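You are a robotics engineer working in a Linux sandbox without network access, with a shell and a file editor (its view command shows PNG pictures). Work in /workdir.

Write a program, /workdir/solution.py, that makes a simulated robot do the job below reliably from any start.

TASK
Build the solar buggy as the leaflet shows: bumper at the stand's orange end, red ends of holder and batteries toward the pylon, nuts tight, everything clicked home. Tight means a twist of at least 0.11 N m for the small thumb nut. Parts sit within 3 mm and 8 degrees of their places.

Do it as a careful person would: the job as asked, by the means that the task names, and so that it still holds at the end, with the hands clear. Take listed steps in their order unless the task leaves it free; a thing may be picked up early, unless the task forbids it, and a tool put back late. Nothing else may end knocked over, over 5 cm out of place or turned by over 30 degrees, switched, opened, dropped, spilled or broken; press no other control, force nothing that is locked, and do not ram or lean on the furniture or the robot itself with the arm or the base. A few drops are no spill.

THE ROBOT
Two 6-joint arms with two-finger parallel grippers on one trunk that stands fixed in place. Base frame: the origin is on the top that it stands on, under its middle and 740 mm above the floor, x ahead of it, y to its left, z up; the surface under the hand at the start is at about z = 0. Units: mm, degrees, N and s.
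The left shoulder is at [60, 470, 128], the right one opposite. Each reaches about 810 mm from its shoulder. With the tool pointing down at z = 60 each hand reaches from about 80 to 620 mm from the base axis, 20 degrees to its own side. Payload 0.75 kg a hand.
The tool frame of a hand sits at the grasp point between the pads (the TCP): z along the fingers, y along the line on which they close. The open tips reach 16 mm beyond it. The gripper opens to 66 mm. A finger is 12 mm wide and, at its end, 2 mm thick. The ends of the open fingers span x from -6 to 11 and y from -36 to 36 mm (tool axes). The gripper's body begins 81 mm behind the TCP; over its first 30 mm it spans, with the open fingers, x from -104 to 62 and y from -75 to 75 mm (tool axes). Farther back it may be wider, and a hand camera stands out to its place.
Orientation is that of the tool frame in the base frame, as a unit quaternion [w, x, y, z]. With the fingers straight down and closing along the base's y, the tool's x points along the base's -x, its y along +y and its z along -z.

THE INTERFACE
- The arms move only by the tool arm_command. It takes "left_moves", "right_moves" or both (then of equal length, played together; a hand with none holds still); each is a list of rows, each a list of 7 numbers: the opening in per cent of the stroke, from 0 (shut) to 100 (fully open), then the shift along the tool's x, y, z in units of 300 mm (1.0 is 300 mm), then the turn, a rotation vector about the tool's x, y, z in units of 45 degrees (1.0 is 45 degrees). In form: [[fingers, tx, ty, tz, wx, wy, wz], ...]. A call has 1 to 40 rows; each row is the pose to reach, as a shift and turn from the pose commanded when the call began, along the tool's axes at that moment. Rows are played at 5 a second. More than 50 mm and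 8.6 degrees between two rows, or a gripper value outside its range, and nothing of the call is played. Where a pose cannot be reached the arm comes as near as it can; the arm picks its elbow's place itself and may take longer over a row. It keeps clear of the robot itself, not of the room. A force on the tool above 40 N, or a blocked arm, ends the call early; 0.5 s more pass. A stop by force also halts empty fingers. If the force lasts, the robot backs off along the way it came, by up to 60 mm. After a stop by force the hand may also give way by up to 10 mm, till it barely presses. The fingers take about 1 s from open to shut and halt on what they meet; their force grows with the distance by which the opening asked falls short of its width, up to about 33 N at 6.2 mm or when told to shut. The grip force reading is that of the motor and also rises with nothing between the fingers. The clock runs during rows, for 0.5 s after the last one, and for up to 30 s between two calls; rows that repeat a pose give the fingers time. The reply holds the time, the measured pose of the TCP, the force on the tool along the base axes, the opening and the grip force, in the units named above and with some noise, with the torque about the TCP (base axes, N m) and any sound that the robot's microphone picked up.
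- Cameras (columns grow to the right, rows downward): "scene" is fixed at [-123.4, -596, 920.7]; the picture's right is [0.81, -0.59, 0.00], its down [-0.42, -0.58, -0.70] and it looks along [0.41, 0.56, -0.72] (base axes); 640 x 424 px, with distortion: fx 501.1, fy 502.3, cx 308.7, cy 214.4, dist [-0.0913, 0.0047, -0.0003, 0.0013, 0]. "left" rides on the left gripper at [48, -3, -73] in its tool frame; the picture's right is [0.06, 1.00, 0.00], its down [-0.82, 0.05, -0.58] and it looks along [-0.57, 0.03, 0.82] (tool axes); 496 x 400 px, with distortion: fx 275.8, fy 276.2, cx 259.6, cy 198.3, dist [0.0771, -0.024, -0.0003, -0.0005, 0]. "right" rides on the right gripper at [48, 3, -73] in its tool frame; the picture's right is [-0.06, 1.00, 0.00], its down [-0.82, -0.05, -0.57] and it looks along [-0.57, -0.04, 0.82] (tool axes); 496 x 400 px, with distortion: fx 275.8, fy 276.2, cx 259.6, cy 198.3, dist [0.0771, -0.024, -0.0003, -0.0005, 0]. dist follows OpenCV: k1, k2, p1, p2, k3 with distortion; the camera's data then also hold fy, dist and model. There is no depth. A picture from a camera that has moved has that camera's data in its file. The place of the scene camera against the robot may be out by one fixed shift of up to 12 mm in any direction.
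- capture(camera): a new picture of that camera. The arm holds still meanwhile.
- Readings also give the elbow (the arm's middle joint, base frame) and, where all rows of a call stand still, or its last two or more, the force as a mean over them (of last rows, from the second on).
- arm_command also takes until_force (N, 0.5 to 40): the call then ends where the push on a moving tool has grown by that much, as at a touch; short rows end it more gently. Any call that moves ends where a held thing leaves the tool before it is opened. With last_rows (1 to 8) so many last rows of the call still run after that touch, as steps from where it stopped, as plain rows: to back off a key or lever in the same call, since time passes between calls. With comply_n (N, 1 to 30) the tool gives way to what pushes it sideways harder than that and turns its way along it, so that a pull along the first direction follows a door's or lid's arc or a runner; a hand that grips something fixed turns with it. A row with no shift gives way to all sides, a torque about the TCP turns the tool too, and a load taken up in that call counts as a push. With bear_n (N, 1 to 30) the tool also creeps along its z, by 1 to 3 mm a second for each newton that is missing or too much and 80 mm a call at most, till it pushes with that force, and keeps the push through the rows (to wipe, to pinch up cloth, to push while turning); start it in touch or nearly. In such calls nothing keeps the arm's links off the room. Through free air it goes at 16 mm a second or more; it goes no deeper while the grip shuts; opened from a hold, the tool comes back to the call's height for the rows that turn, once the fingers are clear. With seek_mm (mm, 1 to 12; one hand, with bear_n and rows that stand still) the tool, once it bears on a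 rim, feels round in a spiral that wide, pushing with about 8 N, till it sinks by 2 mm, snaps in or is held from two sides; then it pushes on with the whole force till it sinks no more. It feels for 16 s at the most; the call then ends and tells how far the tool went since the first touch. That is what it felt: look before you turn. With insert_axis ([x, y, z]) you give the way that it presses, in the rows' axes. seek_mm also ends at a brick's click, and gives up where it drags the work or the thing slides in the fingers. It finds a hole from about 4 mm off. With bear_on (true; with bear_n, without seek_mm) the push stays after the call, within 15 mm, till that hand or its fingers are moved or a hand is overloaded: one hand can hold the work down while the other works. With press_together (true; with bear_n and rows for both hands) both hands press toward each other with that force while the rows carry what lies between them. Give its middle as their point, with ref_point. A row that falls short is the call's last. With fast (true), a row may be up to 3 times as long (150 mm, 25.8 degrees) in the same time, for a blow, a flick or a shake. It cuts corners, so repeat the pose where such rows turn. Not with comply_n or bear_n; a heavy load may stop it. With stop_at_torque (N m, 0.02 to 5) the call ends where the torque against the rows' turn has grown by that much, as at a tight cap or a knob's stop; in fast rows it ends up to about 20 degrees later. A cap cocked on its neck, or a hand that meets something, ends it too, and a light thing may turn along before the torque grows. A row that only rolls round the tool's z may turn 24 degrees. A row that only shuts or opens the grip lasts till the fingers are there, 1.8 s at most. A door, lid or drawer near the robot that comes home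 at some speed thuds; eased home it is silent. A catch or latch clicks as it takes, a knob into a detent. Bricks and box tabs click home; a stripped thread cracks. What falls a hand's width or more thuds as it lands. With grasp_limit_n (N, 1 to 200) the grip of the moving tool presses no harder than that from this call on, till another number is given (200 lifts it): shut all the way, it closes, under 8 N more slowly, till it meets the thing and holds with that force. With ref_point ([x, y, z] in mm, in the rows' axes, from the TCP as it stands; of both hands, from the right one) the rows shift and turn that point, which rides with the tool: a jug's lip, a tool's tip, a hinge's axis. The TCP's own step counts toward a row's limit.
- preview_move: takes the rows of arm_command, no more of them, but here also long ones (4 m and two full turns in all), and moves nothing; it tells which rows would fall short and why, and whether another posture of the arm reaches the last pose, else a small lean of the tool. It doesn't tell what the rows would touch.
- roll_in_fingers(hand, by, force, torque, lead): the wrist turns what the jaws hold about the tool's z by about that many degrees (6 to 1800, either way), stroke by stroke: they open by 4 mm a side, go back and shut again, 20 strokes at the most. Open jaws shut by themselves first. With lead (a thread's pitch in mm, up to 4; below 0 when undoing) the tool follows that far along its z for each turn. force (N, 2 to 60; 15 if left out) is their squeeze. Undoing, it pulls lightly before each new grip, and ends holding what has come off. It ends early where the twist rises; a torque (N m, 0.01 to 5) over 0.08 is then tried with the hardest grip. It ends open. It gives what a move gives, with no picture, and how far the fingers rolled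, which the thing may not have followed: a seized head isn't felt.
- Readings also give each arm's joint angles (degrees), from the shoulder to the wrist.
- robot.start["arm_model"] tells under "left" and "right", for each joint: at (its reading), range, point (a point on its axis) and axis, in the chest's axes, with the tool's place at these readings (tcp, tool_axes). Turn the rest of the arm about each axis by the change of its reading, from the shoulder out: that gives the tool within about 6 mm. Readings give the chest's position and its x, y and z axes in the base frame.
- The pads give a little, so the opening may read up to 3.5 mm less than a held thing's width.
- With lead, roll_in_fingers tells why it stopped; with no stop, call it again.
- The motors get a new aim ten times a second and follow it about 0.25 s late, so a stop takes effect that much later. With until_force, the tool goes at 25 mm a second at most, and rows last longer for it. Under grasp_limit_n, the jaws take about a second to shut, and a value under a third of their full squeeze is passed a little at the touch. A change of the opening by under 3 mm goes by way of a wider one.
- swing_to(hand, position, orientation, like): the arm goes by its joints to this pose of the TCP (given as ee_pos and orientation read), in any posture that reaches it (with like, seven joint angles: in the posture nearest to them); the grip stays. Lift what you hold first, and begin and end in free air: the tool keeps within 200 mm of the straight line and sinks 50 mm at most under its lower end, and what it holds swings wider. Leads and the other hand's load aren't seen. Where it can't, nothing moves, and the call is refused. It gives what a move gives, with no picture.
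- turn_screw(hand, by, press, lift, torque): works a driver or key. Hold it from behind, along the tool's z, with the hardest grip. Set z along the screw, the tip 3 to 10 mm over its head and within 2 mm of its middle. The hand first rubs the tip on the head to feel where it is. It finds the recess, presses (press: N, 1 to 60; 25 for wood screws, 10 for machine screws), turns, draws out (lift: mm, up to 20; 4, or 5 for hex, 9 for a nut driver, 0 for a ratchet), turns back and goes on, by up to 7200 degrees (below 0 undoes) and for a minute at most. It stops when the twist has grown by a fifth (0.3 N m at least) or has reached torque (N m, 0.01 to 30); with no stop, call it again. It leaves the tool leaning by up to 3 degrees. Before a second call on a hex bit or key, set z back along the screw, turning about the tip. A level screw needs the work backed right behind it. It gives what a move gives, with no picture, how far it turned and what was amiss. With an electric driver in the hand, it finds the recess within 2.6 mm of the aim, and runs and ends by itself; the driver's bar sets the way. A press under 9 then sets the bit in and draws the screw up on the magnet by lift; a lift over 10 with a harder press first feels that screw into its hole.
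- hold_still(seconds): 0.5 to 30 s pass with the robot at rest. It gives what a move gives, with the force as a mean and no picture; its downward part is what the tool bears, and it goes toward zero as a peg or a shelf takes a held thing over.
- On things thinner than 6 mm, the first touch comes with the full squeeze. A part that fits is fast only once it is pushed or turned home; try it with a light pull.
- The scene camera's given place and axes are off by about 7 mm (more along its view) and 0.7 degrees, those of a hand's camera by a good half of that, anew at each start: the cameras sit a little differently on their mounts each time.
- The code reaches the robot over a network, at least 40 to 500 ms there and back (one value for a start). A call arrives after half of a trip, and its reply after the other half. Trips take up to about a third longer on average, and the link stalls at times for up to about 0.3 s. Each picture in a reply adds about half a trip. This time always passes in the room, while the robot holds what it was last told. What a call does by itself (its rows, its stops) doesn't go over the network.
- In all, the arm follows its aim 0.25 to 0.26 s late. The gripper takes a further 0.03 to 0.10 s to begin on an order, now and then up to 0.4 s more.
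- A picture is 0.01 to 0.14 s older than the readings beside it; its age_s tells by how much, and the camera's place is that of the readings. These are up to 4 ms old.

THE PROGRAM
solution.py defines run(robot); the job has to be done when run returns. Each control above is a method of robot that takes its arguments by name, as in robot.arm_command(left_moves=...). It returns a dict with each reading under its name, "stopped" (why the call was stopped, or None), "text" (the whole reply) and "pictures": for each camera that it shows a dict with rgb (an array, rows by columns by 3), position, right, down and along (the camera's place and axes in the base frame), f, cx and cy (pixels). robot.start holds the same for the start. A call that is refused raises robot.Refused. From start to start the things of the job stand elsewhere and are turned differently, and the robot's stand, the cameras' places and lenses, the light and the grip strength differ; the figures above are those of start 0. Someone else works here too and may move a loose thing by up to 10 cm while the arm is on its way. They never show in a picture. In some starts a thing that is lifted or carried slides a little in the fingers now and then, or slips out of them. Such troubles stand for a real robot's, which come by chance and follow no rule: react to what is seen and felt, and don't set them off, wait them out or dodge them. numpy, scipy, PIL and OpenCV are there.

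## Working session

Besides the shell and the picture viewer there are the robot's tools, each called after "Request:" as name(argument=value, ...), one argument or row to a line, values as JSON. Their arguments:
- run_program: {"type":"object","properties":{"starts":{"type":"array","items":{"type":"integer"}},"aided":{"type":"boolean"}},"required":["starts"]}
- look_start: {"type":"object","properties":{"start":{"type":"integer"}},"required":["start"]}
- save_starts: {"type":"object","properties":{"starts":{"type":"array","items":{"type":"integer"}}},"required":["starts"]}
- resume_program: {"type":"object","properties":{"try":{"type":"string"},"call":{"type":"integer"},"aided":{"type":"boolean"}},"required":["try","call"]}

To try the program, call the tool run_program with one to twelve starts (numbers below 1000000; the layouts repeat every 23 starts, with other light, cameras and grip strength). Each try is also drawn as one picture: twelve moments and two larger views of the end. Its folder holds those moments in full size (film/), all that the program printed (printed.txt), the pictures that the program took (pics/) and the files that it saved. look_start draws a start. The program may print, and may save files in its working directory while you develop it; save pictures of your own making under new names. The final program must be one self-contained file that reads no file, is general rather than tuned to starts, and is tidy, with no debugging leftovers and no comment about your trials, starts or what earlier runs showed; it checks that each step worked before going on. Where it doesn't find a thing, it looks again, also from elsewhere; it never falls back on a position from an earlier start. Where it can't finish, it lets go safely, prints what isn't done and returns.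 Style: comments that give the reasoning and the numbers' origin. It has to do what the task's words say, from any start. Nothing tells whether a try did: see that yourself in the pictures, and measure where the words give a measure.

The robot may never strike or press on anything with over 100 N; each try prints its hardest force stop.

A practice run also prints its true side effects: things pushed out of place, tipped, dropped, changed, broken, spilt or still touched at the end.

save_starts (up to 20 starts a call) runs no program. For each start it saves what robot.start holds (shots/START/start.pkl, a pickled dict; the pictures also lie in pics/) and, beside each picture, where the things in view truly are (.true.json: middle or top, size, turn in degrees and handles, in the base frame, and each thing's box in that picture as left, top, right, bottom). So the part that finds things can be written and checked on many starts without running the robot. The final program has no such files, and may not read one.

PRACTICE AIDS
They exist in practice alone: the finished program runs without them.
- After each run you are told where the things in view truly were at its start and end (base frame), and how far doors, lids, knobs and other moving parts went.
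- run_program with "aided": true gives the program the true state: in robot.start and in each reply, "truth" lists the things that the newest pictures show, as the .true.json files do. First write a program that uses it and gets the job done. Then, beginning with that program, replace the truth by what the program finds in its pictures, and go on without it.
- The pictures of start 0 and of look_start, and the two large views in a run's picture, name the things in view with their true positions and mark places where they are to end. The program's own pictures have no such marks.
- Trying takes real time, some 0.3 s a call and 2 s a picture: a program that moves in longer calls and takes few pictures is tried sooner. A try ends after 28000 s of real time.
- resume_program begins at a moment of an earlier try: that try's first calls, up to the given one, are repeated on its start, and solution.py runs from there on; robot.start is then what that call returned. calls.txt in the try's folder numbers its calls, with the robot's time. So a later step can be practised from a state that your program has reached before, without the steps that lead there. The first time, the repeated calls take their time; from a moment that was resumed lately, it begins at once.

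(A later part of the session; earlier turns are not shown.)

```bash
cd /workdir; cat src/f_zstray.py; cat src/h_table.py
```

```text
# --------------------------------------------------------------- stray parts
# A part that has fallen may lie any way up, and on anything. Its colours give the
# place and a rough pose; its edges, in several pictures together, give the exact one.

@functools.lru_cache(None)
def sprites(kind):
    """What a part shows from 200 directions: 100 points each, their paints and normals, and the area of a point."""
    solid, k = kind.solid, np.arange(200) + 0.5
    z, azimuth = 1 - k / 100, k * math.pi * (3 - 5 ** 0.5)
    sights, seen = np.c_[np.sqrt(1 - z * z) * np.cos(azimuth), np.sqrt(1 - z * z) * np.sin(azimuth), z], []
    shares = np.stack(np.meshgrid(*[(np.arange(22) + 0.5) / 22] * 2), -1).reshape(-1, 2)
    for sight in sights:
        across, eye = tipping(UP, sight)[:3, :2], solid.middle + 3000 * sight
        flat = (solid.corners - solid.middle) @ across
        rays = unit(solid.middle + (flat.min(0) + shares * np.ptp(flat, axis=0)) @ across.T - eye)
        depth, paint, normal = solid.cast(eye, rays)
        hits = np.flatnonzero(np.isfinite(depth))
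        some = hits[np.linspace(0, len(hits) - 1, 100).round().astype(int)]
        seen.append((eye + rays[some] * depth[some, None], paint[some], normal[some],
                     np.ptp(flat, axis=0).prod() * len(hits) / len(rays) / 100))
    return sights, *(np.array(v) for v in zip(*seen))


class Evidence:
    """Where a picture shows a part's colours (1), where it doesn't (-1), and where known things leave that open (0)."""

    def __init__(self, shot, kind, known):
        self.shot, self.kind, self.known = shot, kind, known
        self.maps = [np.float32(np.where(shot.view.matches(name), 1, -1) * (shot.view.free > 0) * ~shot.covered(known, 2, name))
                     for name in kind.colours]

    def depth(self):
        """How far the known things are, at every third pixel."""
        v, u = np.mgrid[1:self.maps[0].shape[0] + 2:3, 1:self.maps[0].shape[1] + 2:3]
        return cast(self.shot.scene(self.known), self.shot.view.rays(np.stack([u, v], -1)))[0].reshape(u.shape)

    def vote(self, points):
        """A point that doesn't show the colours may be hidden, so that counts half."""
        pixels, in_view = self.shot.project(points)
        value = View.read(np.max(self.maps, 0), pixels)
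        return in_view * np.maximum(value, value / 2)

    def agreement(self, poses):
        """For each pose of the part: the area of it that shows in the right colour, less the area that doesn't."""
        sights, points, paints, normals, areas = sprites(self.kind)
        eye, axes = self.shot.camera()[:3, 3], poses[:, :3, :3]
        side = (np.einsum("pij,pi->pj", axes, eye - poses[:, :3, 3] - axes @ self.kind.solid.middle) @ sights.T).argmax(1)
        points = points[side] @ axes.transpose(0, 2, 1) + poses[:, None, :3, 3]
        pixels, upward = self.shot.project(points)[0], np.einsum("pmj,pj->pm", normals[side], axes[:, 2])
        value = sum(View.read(image, pixels) * shows(name, paints[side], upward) for name, image in zip(self.kind.colours, self.maps))
        u, v = (np.clip(pixels[..., k] / 3, 0, self.depth.shape[1 - k] - 1).astype(int) for k in (0, 1))
        value *= np.linalg.norm(points - eye, axis=2) < self.depth[v, u] + 4
        return np.where(points[..., 2] < -1.5, -1, value).sum(1) * areas[side]


def likely_places(evidence, kind, ground, clutter_heights, near):
    """Points where several pictures show the part's colours: above the clutter, and on or near the ground's heights."""
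    step = 5.0 if near is not None else 8.0
    ranges = [(v - 160, v + 160) for v in near[:2]] if near is not None else [(30, 740), (-620, 620)]
    points = np.stack(np.meshgrid(*(np.arange(*r, step) for r in ranges + [(3, 125)]), indexing="ij"), -1)
    possible = ((points[..., 2] > height_at(widened(clutter_heights, 6), points))
                & (points[..., 2] < height_at(widened(ground, 15), points) + min(2 * kind.solid.radius, 70)))
    count = np.zeros(possible.shape)
    count[possible] = np.maximum(sum(e.vote(points[possible]) for e in evidence) - 1, 0)
    count = gaussian_filter(count, max(0.3 * kind.solid.radius / step, 0.8), mode="constant")
    least = count.max() / 8
    while count.max() > least:
        place = points[np.unravel_index(count.argmax(), count.shape)]
        count[np.linalg.norm(points - place, axis=3) < 1.5 * kind.solid.radius] = 0
        yield place


def rough_poses(evidence, kind, place):
    """The poses near a place that agree best with the colours, by climbing from many orientations."""
    random, solid = np.random.default_rng(0), kind.solid

    def posed(axes, middles):
        poses = np.tile(np.eye(4), (len(axes), 1, 1))
        poses[:, :3, :3], poses[:, :3, 3] = axes, middles - axes @ solid.middle
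        return poses, sum(e.agreement(poses) for e in evidence)
    lying = np.array([spin("z", yaw) @ rest.pose for rest in kind.rests if rest.stable for yaw in range(0, 360, 10)])
    axes = np.concatenate([Rotation.from_quat(random.normal(size=(1200, 4))).as_matrix()] + [lying[:, :3, :3]] * 4)
    middles = place + random.normal(size=(len(axes), 3)) * 0.12 * solid.radius
    middles[-len(lying):, 2] = lying[:, 2] @ [*solid.middle, 1]  # some are set right on the table
    poses, scores = posed(axes, middles)
    for size, count in zip(np.geomspace(1, 0.15, 10), (80, 80, 60, 60, 40, 40, 40, 30, 30, 30)):
        poses = poses[np.argsort(-scores)[:count]]
        steps = random.normal(size=(10, count, 6)) * size * np.repeat([1.5 + 0.08 * solid.radius, 10 * DEG], 3)
        steps[0] = 0
        axes = Rotation.from_rotvec(steps[..., 3:].reshape(-1, 3)).as_matrix() @ np.tile(poses[:, :3, :3], (10, 1, 1))
        poses, scores = posed(axes, (poses[:, :3, 3] + poses[:, :3, :3] @ solid.middle + steps[..., :3]).reshape(-1, 3))
        best = scores.reshape(10, count).argmax(0) * count + np.arange(count)
        poses, scores = poses[best], scores[best]
    distinct = []
    for t in poses[np.argsort(-scores)]:
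        if all(np.linalg.norm(twist_between(t, kind.nearest_twin(other, t))[3:]) > 25 * DEG for other in distinct):
            distinct.append(t)
    return distinct[:5]


def nearest_rest(thing):
    """The part laid into the stable rest that it is within 25 degrees and 6 mm of, or None."""
    kind = thing.kind
    for rest in kind.rests:
        for roll in [kind.rolled(a) for a in range(0, 360, 10)] if kind.axis else [np.eye(4)]:
            t = thing.pose @ roll
            middle = apply(rest.pose, kind.solid.middle)
            if rest.stable and angle_between(t[:3, :3] @ rest.pose[2, :3], UP) < 25 and abs(thing.centre()[2] - middle[2]) < 6:
                axes = tipping(t[:3, :3] @ rest.pose[2, :3], UP)[:3, :3] @ t[:3, :3]
                return Thing(kind, pose(np.r_[thing.centre()[:2], middle[2]] - axes @ kind.solid.middle, axes), rest)
    return None


def refine(shots, thing, others):
    """Fits a thing to several pictures together, each with its own small error. Gives its likeness in them."""
    for mm, degrees in ((3, 8), (1.5, 4)):
        prior = np.linalg.inv(thing.spread(mm, degrees))
        normal, pull = prior.copy(), np.zeros(6)
        for shot in shots:
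            found = shot.sight(thing, others, mm, degrees)
            if found.quality > 0.4:
                trust = np.linalg.inv(np.eye(6) + found.information @ spread(0.7, 0.3))
                normal += trust @ found.information
                pull += trust @ (found.information + prior) @ twist_between(thing.pose, shot.camera() @ found.pose)
        thing.pose = laid_down(thing, twisted(thing.pose, np.linalg.solve(normal, pull))).pose
    likenesses = sorted(shot.sight(thing, others, 0.8, 0.7).likeness for shot in shots)
    # Shadows or fingers may spoil a view or two.
    return np.mean(likenesses[-3:]) * (1 - 0.15 / len(likenesses))


def locate(shots, kind, known, clutter_heights, near=None):
    """The likeliest (likeness, thing) for a part that lies in any way, near a point or anywhere."""
    evidence, best = {shot: Evidence(shot, kind, known) for shot in shots}, (0.0, None)
    for _, thing in find(shots, kind, known)[:1]:
        views = clear_views(shots, thing, known, 5)
        best = (refine(views, thing, known) + 0.07, thing) if len(views) > 1 else best
    ground = np.maximum(relief([thing for thing in known if thing.kind.name not in ("leaflet", "robot")]), clutter_heights)
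    for place in itertools.islice(likely_places(evidence.values(), kind, ground, clutter_heights, near), 6):
        views = clear_views(shots, Thing(kind, pose(place - kind.solid.middle)), known, 5)
        for t in rough_poses([evidence[shot] for shot in views], kind, place) if len(views) > 1 else ():
            free = Thing(kind, kind.right_way_up(t), None)
            options = [(refine(views, free, known), free)]
            lying = nearest_rest(free)
            if lying:  # far more often than not, it lies plainly on the table, and upright
                options.append((refine(views, lying, known) + (0.05 if lying.rest.tilt else 0.07), lying))
            note("candidate", place, [(round(l, 2), round(angle_between(th.pose[:3, 2], UP)), *th.centre().round()) for l, th in options])  # dev
            best = max(best, *options, key=lambda pair: pair[0])
            if options[0][0] < best[0] - 0.3 or best[0] < 0.15:
                break
        if best[0] > 0.6 and np.linalg.norm(best[1].centre() - place) < 1.5 * kind.solid.radius:
            break
    return best


# ----------------------------------------------------------------- the table

# Hand poses for a look at the whole table: x, y to the arm's own side, z, heading and tilt.
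SURVEY = ((260, 400, 240, 0, 5), (130, 210, 250, 0, 5), (270, 200, 250, 0, 5), (400, 230, 250, 0, 5),
          (490, 330, 240, 0, -8), (420, 380, 240, 70, 0), (420, 300, 230, -80, 5), (380, 150, 210, -90, 5),
          (230, 170, 230, -90, 5), (300, 90, 190, -150, 0), (200, 330, 220, -100, 10))
PARK = (250, 400, 240, 0, 0)
CARRY_HEIGHT = 20.0  # of a carried part's underside
LIKELY = 0.3  # the likeness from which a candidate is taken to be the part


class Lost(Exception):
    """The job can't go on."""


def hand_pose(arm, x, y, z, yaw, tilt):
    return on_table(x, arm.side * y, arm.side * yaw, z) @ spin("y", tilt) @ DOWN


class Table:
    """Knows where everything is, and takes the hands about between the things."""

    def __init__(self, robot):
        self.robot = robot
        self.arms = [Arm(robot, name) for name in ("left", "right")]
        self.stand = self.buggy = None
        self.leaflets, self.loose, self.layers = [], [], Room.layered(0 * GRID_X)
        self.busy, self.tried = None, []

    def things(self, *without):
        return [thing for thing in [self.stand, self.buggy] + self.leaflets + self.loose if thing and thing not in without]

    def room(self, *without):
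        return Room(self.things(*without) + [ROBOT], self.layers, self.tried)

    def picture(self, arm):
        return self.robot.capture(camera=arm.name)["pictures"][arm.name]

    def look(self, arm, gap=0.0):
        return Shot(arm, arm.q, max(arm.gap, gap), self.picture(arm))

    def survey(self):
        """Looks at the whole table, calibrates cameras and arms on what it sees, and charts the parts."""
        for arm in self.arms:
            arm.take(self.robot.hold_still(seconds=0.5))
            arm.glide(arm.solve(hand_pose(arm, *PARK)))
        for offset in (0, 25, -25):  # each further round of looks is taken from elsewhere
            shots = []
            for arm in self.arms:
                taken = []
                for view in SURVEY:
                    arm.glide(arm.solve(shift(y=offset) @ hand_pose(arm, *view)))
                    taken.append((arm.q, self.picture(arm)))
                arm.glide(arm.solve(hand_pose(arm, *PARK)))
                arm.gains, arm.mount, _ = calibrate_camera([picture for _, picture in taken], arm.mount, arm.gap)
                shots += [Shot(arm, q, arm.gap, picture) for q, picture in taken]
            self.stand, chassis = (find_landmark(shots, kind) for kind in (STAND, CHASSIS))
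            if self.stand and chassis:
                return self.chart(shots, chassis)
        raise Lost("the stand or the chassis is nowhere to be seen")

    def chart(self, shots, chassis):
        self.loose = [chassis]
        adjust(self.arms, shots, 6)
        resight(shots, self.things(), self.things(), 3)
        adjust(self.arms, shots)
        self.leaflets = find_leaflets(shots)
        for kind in PARTS[1:]:
            for _ in range(kind.count):
                for likeness, thing in find(shots, kind, self.things())[:1]:
                    if likeness > LIKELY:
                        self.loose.append(thing)
                        resight(shots, [thing], self.things(), 4)
                        adjust(self.arms, shots, 3)
        resight(shots, [self.stand] + self.loose, self.things(), 2)
        adjust(self.arms, shots)
        self.leaflets = find_leaflets(shots)
        self.chart_clutter(shots)

    def chart_clutter(self, shots):
        self.heights = clutter(shots, self.things())
        for thing in self.loose:
            inner, outer, around = (widened(relief([thing]), mm) > 0 for mm in (9, 15, 30))
            note("ring", thing.kind.name, (self.heights[outer & ~inner] > 0).mean()) if (self.heights[outer & ~inner] > 0).mean() > 0.15 else 0  # dev
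            if thing.kind is PANEL:
                self.heights = np.maximum(self.heights, relief([Thing(PANEL_REST, thing.pose)]))
            elif (self.heights[outer & ~inner] > 0).mean() > 0.4:  # with clutter all round it, a part lies on something flat
                thing.pose, thing.rest, self.heights[around] = shift(z=3) @ thing.pose, None, 0
                refine(clear_views(shots, thing, self.things(), 6), thing, self.things())
        self.layers = Room.layered(self.heights)

    def park(self):
        if self.busy:
            self.travel(self.busy, hand_pose(self.busy, *PARK))

    def use(self, arm):
        """One arm works at a time; the other waits at its own side."""
        if self.busy is not arm:
            self.park()
        self.busy, arm.clicked = arm, False

    def shortfall(self, arm, way, load, room):
        """By how much a way through joint positions comes closer to anything than room mm, or than its ends do nearby."""
        hand, things = hand_points(round(arm.opening))[::3], self.room()
        points, extra = np.vstack([hand[:, :3], load]), np.r_[hand[:, 3], np.zeros(len(load))]
        tools = [arm.tool(q) for a, b in zip([arm.q] + way, way)  # the joints' lever arms give a check every 20 mm or less
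                 for q in np.linspace(a, b, 2 + int(np.abs(b - a) @ [450, 450, 400, 200, 250, 100] / 20))[1:]]
        tools, clear = np.array([arm.tool()] + tools), []
        for tool in tools:
            there = apply(tool, points)
            clear.append((np.minimum(things.distances(there, extra + room), there[:, 2]) - extra).min())
        ends = [clear[k] - 1 + 0.25 * np.linalg.norm(tools[:, :3, 3] - tools[k, :3, 3], axis=1) for k in (0, -1)]
        return (np.minimum(np.minimum(*ends), room - 0.1) - clear).max()

    def travel(self, arm, target, load=np.zeros((0, 3))):
        """Takes the hand, with a load given as points in the tool frame, to the target by a clear way."""
        goal = arm.solve(target)
        if arm.margin(goal) < -3:
            raise Trouble("a pose is beyond the %s arm's reach" % arm.name)
        raised, high = np.array([0, -6, 0, 0, 0, 0]) * DEG, arm.solve(hand_pose(arm, 270, 230, 250, 0, 0))
        # From either end the hand may rise by some steps, or draw back from the leaflets.
        outs, ins = ([q + k * raised for k in (0, 1, 2, 4)] + [arm.solve(shift(-80, 0, 40) @ arm.tool(q), q)] for q in (arm.q, goal))
        best = np.inf, None
        for via, (i, j) in itertools.product((0, 1), ((0, 0), (1, 1), (2, 2), (3, 1), (1, 3), (3, 3), (4, 2), (2, 4), (4, 4))):
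            way = [outs[i]] * (i > 0) + [np.r_[high[:5], (arm.q[5] + goal[5]) / 2]] * via + [ins[j]] * (j > 0) + [goal]
            if any(q is None for q in way):
                continue
            best = min(best, (self.shortfall(arm, way, load, 20), way), key=lambda pair: pair[0])
            if best[0] <= 0:
                break
        note("travel", len(best[1]), best[0])  # dev
        if best[0] > 12:
            raise Trouble("there is no clear way for the %s arm" % arm.name)
        for q in best[1]:
            arm.glide(q, rest=2 if q is goal else 0)

    def carry(self, arm, target, load, catches):
        """Like travel, but as low as the things allow, so that a part that slips can't fall far.

        catches: pairs of a seat on the load (tool frame) and a loose part's place. Passing over it, the seat could snap the part up."""
        goal = arm.solve(target)
        ground = np.maximum(widened(np.maximum(relief(self.things()), self.heights), 12) + 12, CARRY_HEIGHT)
        points, shares = np.vstack([hand_points(round(arm.opening))[::3, :3], load]), np.linspace(0, 1, 25)
        for turned in (shares, shares ** 3, 1 - (1 - shares) ** 3) if goal is not None else ():  # it may have to turn late, or early
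            ways = []
            for bow in (0, 35, -35, 70, -70, 120, -120):
                tools = np.array([arm.tool(arm.q + (goal - arm.q) * share) for share in turned])
                here, there = tools[[0, -1], :3, 3]
                tools[:, :3, 3] = here + np.outer(shares, there - here) + np.outer(np.sin(math.pi * shares), bow * unit(np.cross(UP, there - here)))
                hand = points @ tools[:, :3, :3].transpose(0, 2, 1) + tools[:, None, :3, 3]
                least = tools[:, 2, 3] + (height_at(ground, hand) - hand[..., 2]).max(1)
                least[[0, -1]] = np.maximum(least[[0, -1]], [here[2], there[2]])
                run = np.r_[0, np.cumsum(np.linalg.norm(np.diff(tools[:, :2, 3], axis=0), axis=1))]
                tools[:, 2, 3] = (least - np.abs(run - run[:, None])).max(1)  # it climbs and sinks at 45 degrees
                if arm.margin(arm.roughly(tools)).min() > -2:
                    snags = any(np.linalg.norm((tools[:, :2] @ [*seat, 1]) - place[:2], axis=1).min() < 18 for seat, place in catches)
                    ways.append(((tools[:, 2, 3] - least.min() + 15).mean() * (run[-1] + 100) * (10 if snags else 1), tools))
            for _, tools in sorted(ways, key=lambda pair: pair[0])[:3]:
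                way = [arm.solve(tool) for tool in tools] + [goal]
                if (min(map(arm.margin, way)) > -3 and np.abs(np.diff(way, axis=0)).max() < 1
                        and self.shortfall(arm, way[:-1], load, 6) <= 0 and self.shortfall(arm, way, load, 3) <= 0):
                    note("carry", tools[::4, 2, 3].round(), target[2, 3], path=tools[:, :3, 3])  # dev
                    # The lagging arm cuts corners, so the legs that lead straight up and down beside things are made apart.
                    for leg, speed in ((way[:1], 15), (way[1:-1], 28), (way[-1:], 10)):
                        if np.abs(leg[-1] - arm.q).max() > 0.5 * DEG:
                            arm.follow(leg, speed)
                    return
        self.travel(arm, target, load)

    def look_around(self, point, distance):
        """Four pictures of a place from well different sides."""
        room, options = self.room(), {arm: [] for arm in self.arms}
        for arm, yaw, tilt in itertools.product(self.arms, range(0, 360, 30), (-25, -10, 5, 20, 35)):
            axes = (spin("z", yaw) @ DOWN @ spin("y", -tilt))[:3, :3]
            ray = axes @ (-0.31, 0, 0.95)  # through the upper half of the picture, which the fingers leave free
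            tool = pose(point - distance * ray - axes @ arm.mount[:3, 3], axes)
            if ray[2] < -0.75 and arm.margin(arm.roughly(tool)) > 4 and room.hand_clearance(tool, STROKE, 25) > 20:
                options[arm].append((tool, ray))
        arm = max(self.arms, key=lambda a: len(options[a]))
        chosen = sorted(options[arm], key=lambda option: option[1][2])[:1]
        while len(chosen) < min(4, len(options[arm])):
            chosen.append(max(options[arm], key=lambda option: min(angle_between(option[1], ray) for _, ray in chosen)))
        return self.tour(arm, sorted((tool for tool, _ in chosen), key=lambda tool: arm.roughly(tool)[5]))

    def tour(self, arm, tools):
        self.use(arm)
        arm.opening, shots = STROKE, []
        for tool in tools:
            self.travel(arm, tool)
            shots.append(self.look(arm))
        return shots

    def search(self, kind, near):
        """Finds a part that isn't where it was: round the place near, else on the whole table.

        With no such place, the survey has overlooked the part, and so has charted it as clutter."""
        known, shots = self.things() + [ROBOT], [] if near is None else self.look_around(np.r_[near[:2], 10], 270)
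        heights = self.heights * (near is not None)
        likeness, thing = locate(shots, kind, known, heights, near)
        if likeness < 0.45:
            for arm in self.arms:
                shots += self.tour(arm, [shift(20, 20) @ hand_pose(arm, *view) for view in SURVEY])
            likeness, thing = locate(shots, kind, known, heights)
        if thing:
            shots += self.look_around(thing.centre(), 165 + kind.solid.radius / 2)
            likeness, thing = locate(shots, kind, known, heights, thing.centre())
        note("search", kind.name, likeness, thing and (thing.centre().round(), round(angle_between(thing.pose[:3, 2], UP)), bool(thing.rest)), found=thing and thing.pose, name=kind.name, shots=[(s.arm.name, s.q, s.n) for s in shots], known=dump(self))  # dev
        if likeness < LIKELY:
            raise Lost("the %s is nowhere to be seen" % kind.name)
        thing.was_sought = True
        self.loose.append(thing)
        if near is None:
            self.chart_clutter(shots)
```

View /workdir/runs/038_start106/film.png

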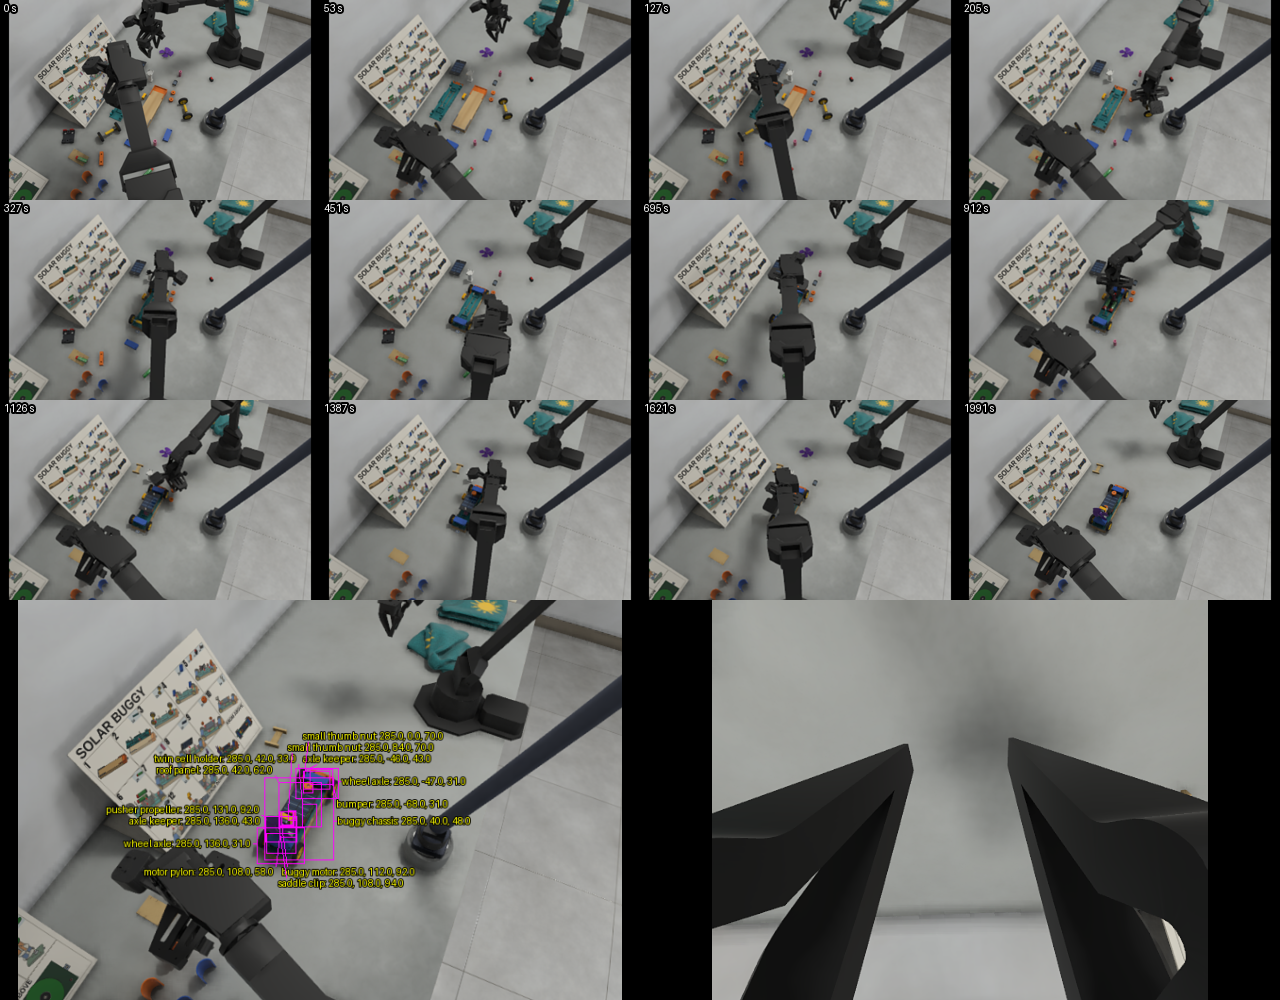

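```bash
cd /workdir/tmp; grep -n -E "^(259|260|261|262|263|264|265|266) " ../runs/038_start106/raw.txt | cut -c1-330; head -3 ../runs/038_start106/raw.txt | cut -c1-300; sed -n 1,110p ../src/g_plan.py
```

```text
#1 hold_still {'seconds': 0.5} []
time_s: 1.1
left_ee_pos: [282.6, 215.1, 301.5]


# ------------------------------------------------------------------ the job
# The leaflet's steps in their order. Seats are poses in the chassis's frame.

class Step:
    """lead_in: how far out of its seat a part is clear of what it goes onto. It goes in along its own -z."""

    def __init__(self, kind, seat, lead_in, clicks=True):
        self.kind, self.seat, self.lead_in, self.clicks = kind, seat, lead_in, clicks
        self.depth = THREAD if kind is NUT else 0.0
        # N: the catches take 6 to 14. On the propeller's level shaft, about 20 lever the pylon out of its pocket.
        self.forces = (11, 14, 17) if kind is PROPELLER else (14, 21) if clicks else (7,)

    def has_entered(self, short):
        """The soft arm gives 2.5 mm before a rim."""
        return short < self.lead_in - 2.5


THREAD = 4.5  # a nut drops onto its post until it is this far from home
PANEL_SEAT = DECK + 36
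CRADLE = DECK + 60.3
STEPS = [
    Step(CHASSIS, np.eye(4), 6, False),
    *(Step(AXLE, shift(x, 0, 10.8 - WHEEL), 12.5, False) for x in (FRONT_AXLE, REAR_AXLE)),
    *(Step(KEEPER, shift(x, 0, BLOCK_TOP), 5.5) for x in (FRONT_AXLE, REAR_AXLE)),
    Step(BUMPER, shift(BUMPER_PEGS, 0, DECK), 9.3),
    Step(SWITCH, shift(SWITCH_POCKET, 0, DECK), 5.4),
    Step(HOLDER, shift(BAY, 0, DECK), 7.8),
    *(Step(BATTERY, shift(BAY, y, DECK + 2.2), 15.5) for y in (15.2, -15.2)),
    *(Step(SPACER, shift(BAY + x, 0, DECK), POST_TOP - DECK, False) for x in (POST, -POST)),
    Step(PANEL, shift(BAY, 0, PANEL_SEAT), POST_TOP - PANEL_SEAT, False),
    *(Step(NUT, shift(BAY + x, 0, PANEL_SEAT + 3.5), POST_TOP - PANEL_SEAT - 3.5, False) for x in (POST, -POST)),
    Step(PYLON, shift(PYLON_POCKET, 0, DECK), 7.8),
    Step(MOTOR, shift(PYLON_POCKET, 0, CRADLE), 6.7, False),
    Step(CLIP, shift(PYLON_POCKET, 0, CRADLE), 7),
    Step(PROPELLER, shift(PYLON_POCKET - 17.5, 0, CRADLE + 7.5) @ spin("y", -90), 6.5),
]


class Pinch:
    """Two faces to hold a part by: their middle, the heading of the line between them, and their distance."""

    def __init__(self, middle, yaw, width, cost=0.0, frame=np.eye(4), reaches=(9, 6, 4, 2), leans=range(-180, 180, 10)):
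        self.frame = frame @ pose(middle) @ spin("z", yaw - 90)
        self.width, self.cost, self.reaches, self.leans = width, cost, reaches, leans


def all_round(middle, width, cost=0.0, **options):
    return [Pinch(middle, yaw, width, cost, **options) for yaw in range(0, 180, 15)]


PINCHES = {
    CHASSIS: [Pinch((BAY + x, 0, 5), 90, 58, abs(x) / 20, reaches=(4, 3, 2)) for x in (0, -20, 20)]
    + [Pinch((BAY, y, 7.5), 90, 2.6, 6, reaches=(3.5,)) for y in (27.7, -27.7)],
    AXLE: [Pinch((0, 0, WHEEL), 0, 12, 0, AXLE.rolled(a), reaches=(5, 4, 3)) for a in range(0, 180, 15)],
    KEEPER: [Pinch((0, 0, 5), yaw, width, cost, reaches=(4, 3, 2, 1)) for yaw, width, cost in ((0, 24, 0), (90, 56, 3))],
    BUMPER: [Pinch((x, 0, 9), 90, 56, abs(x) / 4) for x in (0, 2, -2)] + [Pinch((0, 0, 8), 0, 14)],
    SWITCH: [Pinch((0, 0, 11), yaw, width, reaches=(4, 2.5, 1)) for yaw, width in ((90, 22), (0, 12))],
    HOLDER: [Pinch((x, 0, 5.5), 90, 15, reaches=(3, 2)) for x in (17.5, -17.5)]
    + [Pinch((x, 0, 4.5), 90, 50, 3, reaches=(3, 2)) for x in (18, -18)]
    + [Pinch((0, y, 9), 0, 59, 3, reaches=(6, 4)) for y in (15, -15)],
    BATTERY: [Pinch((0, 0, 7), 90, 14, 0, BATTERY.rolled(a), reaches=(5, 4, 3)) for a in range(0, 180, 15)]
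    + [Pinch((0, 0, 7), 0, 50, 3, reaches=(5, 4))],
    SPACER: all_round((0, 0, 27), 14),
    PANEL: [Pinch((x, 0, 1.7), 90, 56, abs(x) / 10, reaches=(5, 3, 0.7)) for x in (0, -15, 15)],
    NUT: all_round((0, 0, 8), 20.6, reaches=(4, 3)),
    PYLON: [Pinch((0, 0, 62), yaw, width, reaches=(16, 12, 9, 6)) for yaw, width in ((90, 28), (0, 31.6))]
    + [Pinch((0, 0, z), yaw, width, 3, reaches=(6, 4)) for z in (20, 35) for yaw, width in ((90, 15.4), (0, 13.2))],
    # The cradle's walls end 2.3 mm below the motor's middle. A tip that reached lower could jam between a wall and the motor.
    MOTOR: [Pinch((0, 0, 7.5), 90, 19.8, reaches=(1.7 / math.cos(lean * DEG) - 5 * math.tan(abs(lean) * DEG),), leans=(lean,))
            for lean in range(-40, 41, 10)] + [Pinch((0, 0, 7.5), 90, 19.8, reaches=(5, 4, 3), leans=range(60, 301, 10))],
    CLIP: [Pinch((0, 0, 13), 90, 27), Pinch((0, 0, 14), 0, 11.8, 2)],
    # Only 1.5 mm of the hub rise above the blades, and a leaning fingertip would lose half of that.
    PROPELLER: [Pinch((0, 0, 10), HUB_ABOVE + yaw, 21, reaches=(1.6,), leans=(0,)) for yaw in (0, 90)]
    + [Pinch((0, 0, 1.5), HUB_BELOW + yaw, 21, reaches=(1.5,), leans=range(130, 231, 10)) for yaw in (0, 90)]
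    + [Pinch((0, 0, 0), 90, 1, 3, spin("z", yaw) @ BLADE @ spin("x", 90), reaches=(7,)) for yaw in range(0, 360, 90)],
}


def fingertips(top, width=0, yaws=range(0, 180, 15), frame=np.eye(4)):
    """Ways to set the fingertips on a part's top. When they lean, a corner of their 10 mm comes first."""
    return [Pinch((0, 0, top), yaw, width, 0, frame, (-0.4 - 5 * math.tan(lean * DEG),), {lean, -lean})
            for yaw in yaws for lean in (0, 20, 30, 40)]


def presses(kind):
    """Where a part is pressed home or dragged, in each of its rests. The tips straddle the switch's rocker and the spacer's post."""
    found = {SWITCH: fingertips(14.9, 16, [90]), SPACER: fingertips(36, 9), NUT: fingertips(13.1)}.get(kind, [])
    for rest in kind.rests[bool(found):]:
        frame = inverse(rest.pose)
        depth = kind.solid.cast(apply(frame, 100 * UP), -frame[None, :3, 2])[0][0]
        found += fingertips(100 - depth, frame=frame) if rest.stable and np.isfinite(depth) else []
    return found


# ------------------------------------------------------------------ planning

PAD_X = 3.6  # the middle of a fingertip along the tool's x
STOPOVER_COST = 8.0  # a second pick is about as risky as leaning the hand by 40 degrees
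HOVER = 55.0  # from this far back the camera sees a part whole and the fingers are clear of it
ROBOT = Thing(Kind("robot", rod("z", (0, 0), (0, 45), 62, "grey") + rod("z", (0, 0), (45, 800), 30, "grey") + mirrored(
    rod("z", (60, 470), (0, 30), 125, "black") + rod("z", (60, 470), (30, 200), 70, "black"), "y"), "black", 360), np.eye(4))


# Rail, camera, the bracket opposite it (two boxes) and wrist, as ranges of the tool's x, y and z.
HAND_BLOCKS = (((-37, 37), (-76, 76), (-106, -80)), ((37, 63), (-14, 14), (-96, -68)), ((-116, -85), (-27, 27), (-125, -95)),
               ((-85, -30), (-27, 27), (-137, -106)), ((-30, 30), (-30, 30), (-240, -106)))
```

```bash
cd /workdir; cat src/e_arm.py; cat exp/dev.py
```

```text
# ---------------------------------------------------------------------- arms

JOINTS = [0, 1, 3, 4, 5, 6]  # the third of the seven listed joints is rigid
DOWN = spin("y", 180)
STROKE = 66.0
STIFFNESS = np.array([2900, 3500, 5500, 1200, 4200, 1500])  # N mm a degree, from pressing on the table


class Trouble(Exception):
    """A step went wrong in a way that a fresh attempt may cure."""


class Arm:
    """Moves one arm to true poses, making up for its encoder offsets and its friction."""

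    # What the cameras calibrate: six joint zeros, then twists of the foot and of the tool.
    ERROR_SIZES = np.r_[np.array([1.2, 1.0, 1.0, 3.0, 2.0, 3.0]) * DEG,
                        0.7, 0.7, 1.5, np.array([0.3, 0.3, 0.1]) * DEG,
                        0.7, 0.7, 1.0, np.array([0.25, 0.25, 0.3]) * DEG]

    def __init__(self, robot, name):
        self.robot, self.name = robot, name
        self.side = 1 if name == "left" else -1
        start, model = robot.start, robot.start["arm_model"][name]
        chest = pose(start["chest position"], np.array(start["chest axes"]).T)
        self.zero = np.array(model["at"])[JOINTS] * DEG
        self.limits = np.array(model["range"])[JOINTS] * DEG
        self.points = apply(chest, np.array(model["point"])[JOINTS])
        self.axes = unit(np.array(model["axis"])[JOINTS] @ chest[:3, :3].T)
        self.home = chest @ pose(model["tcp"], Rotation.from_matrix(np.array(model["tool_axes"]).T).as_matrix())
        self.foot = pose(self.points[1])
        self._home_angles, (hinge, forearm, along) = self._angles(self.home)
        self._senses = np.sign((self.axes * [(0, 0, 1), hinge, hinge, forearm, hinge, along]).sum(1))
        self.errors = np.zeros(18)
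        self.opening = STROKE
        self.take(start)
        given = start["pictures"][name]
        axes = Rotation.from_matrix(np.array([given["right"], given["down"], given["along"]], float).T).as_matrix()
        self.mount, self.gains = inverse(self.chain(self.q)[0]) @ pose(given["position"], axes), np.ones(3)
        self.clicked = self.popped = False
        self.assume_at_rest()

    def chain(self, q):
        """Pose of the tool as the motors see it, and its twist per radian of each joint."""
        t, points, axes = np.eye(4), [], []
        for point, axis, angle in zip(self.points, self.axes, q - self.zero):
            points.append(apply(t, point))
            axes.append(t[:3, :3] @ axis)
            r = turn(axis * angle)
            t = t @ pose(point - r @ point, r)
        t = t @ self.home
        return t, np.vstack([(np.cross(axes, t[:3, 3] - points) @ t[:3, :3]).T, (axes @ t[:3, :3]).T])

    def _invert(self, target, q):
        for _ in range(40):
            t, rows = self.chain(q)
            step = np.linalg.lstsq(rows, twist_between(t, target), rcond=None)[0]
            q = q + step * min(1.0, 0.5 / (np.abs(step).max() + 1e-12))
            if np.abs(step).max() < 1e-4:
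                return q
        return None

    def _foot_error(self):
        return twisted(self.foot, self.errors[6:12]) @ inverse(self.foot)

    def tool(self, q=None):
        """The true pose of the tool."""
        q = self.q if q is None else q
        return twisted(self._foot_error() @ self.chain(q + self.errors[:6])[0], self.errors[12:])

    def error_rows(self, q):
        """Twist of the tool per calibration number."""
        t, rows = self.chain(q + self.errors[:6])
        return np.hstack([rows, carry_twist(inverse(self.foot) @ t), np.eye(6)])

    def _angles(self, tools):
        """Joint angles in closed form (elbow up, wrist unflipped), each in its own sense and from its own zero."""
        wrist = tools[..., :3, :3] @ apply(inverse(self.home), self.points[4]) + tools[..., :3, 3] - self.points[1]
        upper, fore = np.linalg.norm(self.points[2] - self.points[1]), np.linalg.norm(self.points[4] - self.points[2])
        swing, span = np.arctan2(wrist[..., 1], wrist[..., 0]), np.linalg.norm(wrist, axis=-1)
        bend = np.arccos(np.clip((span ** 2 - upper ** 2 - fore ** 2) / (2 * upper * fore), -1, 1))
        rise = np.arcsin(wrist[..., 2] / span) + np.arctan2(fore * np.sin(bend), upper + fore * np.cos(bend))
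        hinge = np.stack([-np.sin(swing), np.cos(swing), 0 * swing], -1)
        forearm = np.stack([np.cos(swing) * np.cos(rise - bend), np.sin(swing) * np.cos(rise - bend), np.sin(rise - bend)], -1)
        under, y, z = np.cross(hinge, forearm), tools[..., :3, 1], tools[..., :3, 2]
        twist = np.arctan2((z * hinge).sum(-1), (z * under).sum(-1))
        pivot = np.cos(twist)[..., None] * hinge - np.sin(twist)[..., None] * under
        roll = np.arctan2((np.cross(pivot, y) * z).sum(-1), (pivot * y).sum(-1))
        angles = np.stack([swing, -rise, bend, twist, np.arccos(np.clip((z * forearm).sum(-1), -1, 1)), roll], -1)
        return angles, (hinge, forearm, z)

    def roughly(self, targets):
        """Joint readings for one pose or many, good to about a degree."""
        angles = self._angles(inverse(self._foot_error()) @ targets)[0]
        q = self.zero + self._senses * (angles - self._home_angles) - self.errors[:6]
        return (q + math.pi) % (2 * math.pi) - math.pi

    def solve(self, target, near=None):
        """Joint readings that truly give this pose, or None."""
        wanted = inverse(self._foot_error()) @ target @ inverse(twisted(np.eye(4), self.errors[12:]))
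        q = self._invert(wanted, (self.roughly(target) if near is None else near) + self.errors[:6])
        return None if q is None else q - self.errors[:6]

    def margin(self, q):
        """Degrees to the nearest joint limit. A nearly straight elbow or wrist counts as one."""
        if q is None:
            return -90.0
        low = np.maximum(self.limits[:, 0], np.array([-180, -180, 14, -152, 10, -180]) * DEG)
        high = np.minimum(self.limits[:, 1], np.array([180, 180, 162, 152, 180, 180]) * DEG)
        return np.minimum(q - low, high - q).min(-1) / DEG - 4

    def take(self, reply):
        """Keeps the readings. Joint angles come in steps of 0.1 degree; the pose reading refines them."""
        w, x, y, z = reply[self.name + "_orientation"]
        read = pose(reply[self.name + "_ee_pos"], Rotation.from_quat([x, y, z, w]).as_matrix())
        rough = np.array(reply[self.name + "_joint angles"])[JOINTS] * DEG
        t, rows = self.chain(rough)
        weighted = rows.T @ np.linalg.inv(spread(0.1, 0.06))
        self.q = rough + np.linalg.solve(weighted @ rows + np.eye(6) / (0.03 * DEG) ** 2,
                                         weighted @ twist_between(t, read))
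        self.gap = reply[self.name + "_finger_gap"]
        self.force = np.array(reply[self.name + "_force"])

    def lead(self, q, sliding):
        """How far each joint's command runs ahead of it while it slides forward (+1) or back (-1).

        Measured on the free arm: the shoulder's friction and sag grow with the reach."""
        reach = np.linalg.norm((self.chain(q)[0][:3, 3] - self.points[1])[:2]) / 500
        friction = np.array([0.11, 0.1 + 0.8 * reach, 0.3, 0.12, 0.08, 0.17])
        return (np.array([0, -1.1 * reach, -0.4, 0, 0, 0]) + friction * sliding) * DEG

    def assume_at_rest(self):
        """After the robot has moved the command by itself, it is taken to balance the arm."""
        self.sliding = np.zeros(6)
        self.aim = self.q + self.lead(self.q, self.sliding)

    def send(self, targets, **options):
        """One call. The targets are poses relative to the commanded pose at its start."""
        rows = [[100 * self.opening / STROKE, *t[:3, 3] / 300, *rotvec(t) / (45 * DEG)] for t in targets]
        try:
            reply = self.robot.arm_command(**{self.name + "_moves": [[float(v) for v in row] for row in rows]}, **options)
        except self.robot.Refused as refusal:
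            self.assume_at_rest()
            raise Trouble(str(refusal)) from refusal
        self.take(reply)
        self.clicked |= "snap" in str(reply.get("heard"))
        self.popped |= "pop" in str(reply.get("heard"))
        if reply["stopped"]:  # a stop sets the command to the measured pose
            self.sliding, self.aim = np.zeros(6), self.q.copy()
        return reply

    def play(self, path, rest=2, touching=False, **options):
        """Runs through joint positions, one a row, taking up each joint's friction where it turns round."""
        path, last = list(path) + [path[-1]] * rest, self.q
        while True:
            base, targets = inverse(self.chain(self.aim)[0]), [np.eye(4)]
            while path and len(targets) <= 36:
                q = path.pop(0)
                turned = np.abs(q - last) > 0.1 * DEG
                self.sliding, last = np.where(turned, np.sign(q - last), self.sliding), np.where(turned, q, last)
                self.aim = q + self.lead(q, self.sliding)
                step = twist_between(targets[-1], base @ self.chain(self.aim)[0])
                # A row may span 50 mm and 8.6 degrees.
                parts = 1 + int(max(np.linalg.norm(step[:3]) / 48, np.linalg.norm(step[3:]) / (8.4 * DEG)))
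                targets += [twisted(targets[-1], step * (k + 1) / parts) for k in range(parts)]
            reply = self.send(targets[1:41], **options)
            if reply["stopped"]:
                raise Trouble(reply["stopped"])
            if not path:
                if not touching:
                    self.aim = self.q + np.clip(self.aim - self.q, self.lead(self.q, -1.5), self.lead(self.q, 1.5))
                return

    def follow(self, way, speed=40.0, **options):
        """Through joint positions at up to speed mm a row, easing in and out so that the soft joints don't overshoot."""
        way = np.array([self.q, *way])
        marks = [self.chain(q)[0] for q in way]
        steps = np.array([twist_between(a, b) for a, b in zip(marks, marks[1:])])
        rows = np.r_[0, np.cumsum(np.maximum(np.linalg.norm(steps[:, :3], axis=1) / speed, np.linalg.norm(steps[:, 3:], axis=1) / (7.5 * DEG)))]
        self.play(np.transpose([np.interp(eased(rows[-1]) * rows[-1], rows, angles) for angles in way.T]), **options)

    def glide(self, q, **options):
        self.follow(np.linspace(self.q, q, 5)[1:], **options)

    def straight(self, start, target, speed):
        """Joint positions along a straight way to a true pose, up to speed mm apart."""
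        here = self.tool(start)
        whole = twist_between(here, target)
        path = [start]
        for share in eased(max(np.linalg.norm(whole[:3]) / speed, np.linalg.norm(whole[3:]) / (6 * DEG))):
            path.append(self.solve(twisted(here, whole * share), path[-1]))
            if path[-1] is None or self.margin(path[-1]) < min(-3.0, self.margin(start) - 0.5):
                raise Trouble("a straight move leaves the %s arm's reach" % self.name)
        return path[1:]

    def line(self, target, speed=20.0, **options):
        self.play(self.straight(self.q, target, speed), **options)

    def settle(self, target, way=(0, 0, -1), within=0.4, tries=6):
        """Comes to rest at the target, heading along way.

        The joints stick and slip, so small corrections miss. Each one is therefore made with a
        run-up that has all joints sliding in the same sense every time."""
        goal = self.solve(target, self.q)
        back = self.solve(shift(*-8 * np.array(way)) @ target, self.q)
        if goal is None or back is None:
            raise Trouble("a pose is beyond the %s arm's reach" % self.name)
        sense = np.where(np.abs(goal - back) > 0.15 * DEG, np.sign(goal - back), 1)
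        run_up = sense * np.maximum(np.abs(goal - back), np.array([0.4, 0.4, 0.6, 0.5, 0.6, 0.6]) * DEG)
        for attempt in range(tries):
            start = [self.q + (goal - run_up - self.q) * share for share in (0.5, 1, 1)]
            self.play(start + [goal - run_up * share for share in (0.75, 0.5, 0.3, 0.15, 0.05, 0)])
            expected = self.q + self.lead(self.q, sense)
            self.aim += (expected - self.aim) * (1.0, 0.7, 0.5)[min(attempt, 2)]
            off = self.tool()[:3, 3] - target[:3, 3]
            along = off @ way
            is_there = np.linalg.norm(off - along * np.array(way)) < within * (1 + 0.15 * attempt) and abs(along) < 1.5
            if is_there or self.clicked:  # a further run-up would pull at a catch that has taken
                return

    def bend(self, force):
        """By how much the command has to lead each joint to press with a force (base frame)."""
        t, rows = self.chain(self.q)
        return rows[:3].T @ (force @ t[:3, :3]) / STIFFNESS * DEG

    def push(self, force):
        """Presses on what the tool touches. A command that merely lay deeper would push sideways too."""
        bend = self.bend(force)
        self.play([self.q + bend * share for share in (0.4, 0.55, 0.7, 0.85, 1)], rest=3, touching=True)

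    def relax(self):
        """Takes the push off, so that the hand stays where it is when it lets go."""
        self.sliding = np.zeros(6)
        self.play([self.q], rest=1)

    def seek(self, force, way, reach):
        """Feels so many mm around for a hole while it pushes along way (base frame)."""
        self.send([np.eye(4)] * 12, bear_n=force, seek_mm=reach, insert_axis=[float(v) for v in way @ self.tool()[:3, :3]])
        self.assume_at_rest()
        self.aim += self.bend(-self.force)

    def wrist(self):
        """The last joint's angle in degrees, counted about the tool's z."""
        return self._senses[5] * self.q[5] / DEG

    def roll(self, angle, rate, **options):
        """Turns the last joint alone to such an angle, by up to rate degrees a row. Tells whether it was stopped."""
        by = angle - self._senses[5] * self.aim[5] / DEG
        rows = math.ceil(abs(by) / rate + 1e-6)
        self.aim[5] = self._senses[5] * angle * DEG
        return bool(self.send([spin("z", by * (k + 1) / rows) for k in range(rows)], **options)["stopped"])

    def grip(self, opening, **options):
        self.opening = float(np.clip(opening, 0, STROKE))
        return self.send([np.eye(4)] * 3, **options)


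def eased(length):
    """Shares of a way that is so many full rows long, with slower rows at both ends."""
    count = math.ceil(length + 2)
    speeds = np.minimum(np.minimum(np.arange(1, count + 1) / 2, np.arange(count, 0, -1) / 3), 1)
    return np.cumsum(speeds) / speeds.sum()

import os,pickle,time,zlib,base64,traceback
np.set_printoptions(precision=2,suppress=True,linewidth=250)
class Spy:
    def __init__(s,robot,n=0):
        s.robot,s.n,s.start,s.Refused,s.t,s.recs=robot,n,robot.start,robot.Refused,0,[];s.truth=[];s.log=open('log.txt','w');s.raw=open('raw.txt','w');s.t0=time.time()
    def __getattr__(s,name):
        def call(**k):
            r=getattr(s.robot,name)(**k);s.n+=1;s.truth=r.get('truth') or s.truth;s.t=r.get('time_s',s.t)
            if name!='capture':
                o={a:b for a,b in k.items() if not a.endswith('_moves')}
                s.raw.write(f"#{s.n} {name} {o} {[(a,len(b),np.round(b[-1],3).tolist()) for a,b in k.items() if a.endswith('_moves')]}\n{r.get('text')}\n");s.raw.flush()
                odd={a:b for a,b in r.items() if not a.startswith(('left','right','chest','time_s','text','pictures','truth')) and b}
                if r.get('stopped') or r.get('heard'): note('   !',r.get('heard') or '',(r.get('stopped') or '')[:150])
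            return r
        return call
SPY=None
def fmt(v):
    return f'{v:.2f}' if isinstance(v,(float,np.floating)) else str(np.round(v,2)+0) if isinstance(v,np.ndarray) else str(v)
def note(*a,**k):
    if SPY is None: return
    SPY.log.write(f'{SPY.n} '+' '.join(map(fmt,a))+'\n');SPY.log.flush()
    if k:
        if 'shot' in k: s=k.pop('shot');k.update(arm=s.arm.name,q=s.q,gap=s.gap)
        SPY.recs.append(dict(k,n=SPY.n,what=a[0],built=len(B.built),kind=STEPS[min(len(B.built),len(STEPS)-1)].kind.name))
ALLK={k.name:k for k in PARTS+[STAND]}
def dump(b):
    th=lambda t:(t.kind.name,t.pose,None if not t.rest else -1 if t.rest is t.kind.laid_out else t.kind.rests.index(t.rest))
    return dict(n=SPY.n,arms=[{k:v for k,v in a.__dict__.items() if k!='robot'} for a in b.arms],stand=th(b.stand),loose=[th(t) for t in b.loose],frame=b.frame(),
        leaflets=[(2*l.solid.high[1],l.pose) for l in b.leaflets],heights=b.heights.astype(np.uint8),built=[(STEPS.index(s),t) for s,t in b.built],busy=b.arms.index(b.busy) if b.busy else None)
def restore_builder(robot,d):
    b=Builder.__new__(Builder);b.robot=robot;b.arms=[]
    for v in d['arms']:
        a=Arm.__new__(Arm);a.__dict__.update(v);a.robot=robot;a.clicked=a.popped=False;b.arms.append(a)
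    th=lambda n,p,r:Thing(ALLK[n],p,None if r is None else ALLK[n].laid_out if r<0 or (r==0 and n=='panel' and p[2,3]>6) else ALLK[n].rests[r])
    b.stand=th(*d['stand']);b.loose=[th(*x) for x in d['loose']];b.leaflets=[Thing(leaflet(w),p) for w,p in d['leaflets']]
    b.heights=d['heights'].astype(np.float32);b.layers=Room.layered(b.heights);b.built=[];b.buggy=None;b.busy=None if d['busy'] is None else b.arms[d['busy']]
    b.load=b.last_seen=None;b.tried=[]
    if d['built']: b.assemble([(STEPS[i],STEPS[i].seat) if isinstance(i,int) else (STEPS[i[0]],i[1]) for i in d['built']])
    if b.buggy: b.buggy.pose=d['frame']
    return b
def save(name):
    pickle.dump(dump(B),open(f'state_{name}.pkl','wb'));pickle.dump(SPY.recs,open('recs.pkl','wb'))
def begin(robot):
    global SPY,B
    if STATE:
        d=pickle.loads(zlib.decompress(base64.b64decode(STATE[int(os.getcwd().split('start')[-1].split('_')[0])] if len(STATE)>1 else list(STATE.values())[0])));SPY=Spy(robot,d['n']);B=restore_builder(SPY,d)
    else:
        SPY=Spy(robot);B=Builder(SPY);B.survey();save(0)
        note('chart',[(t.kind.name,*t.pose[:2,3].round().astype(int).tolist()) for t in B.loose])
    return B
```

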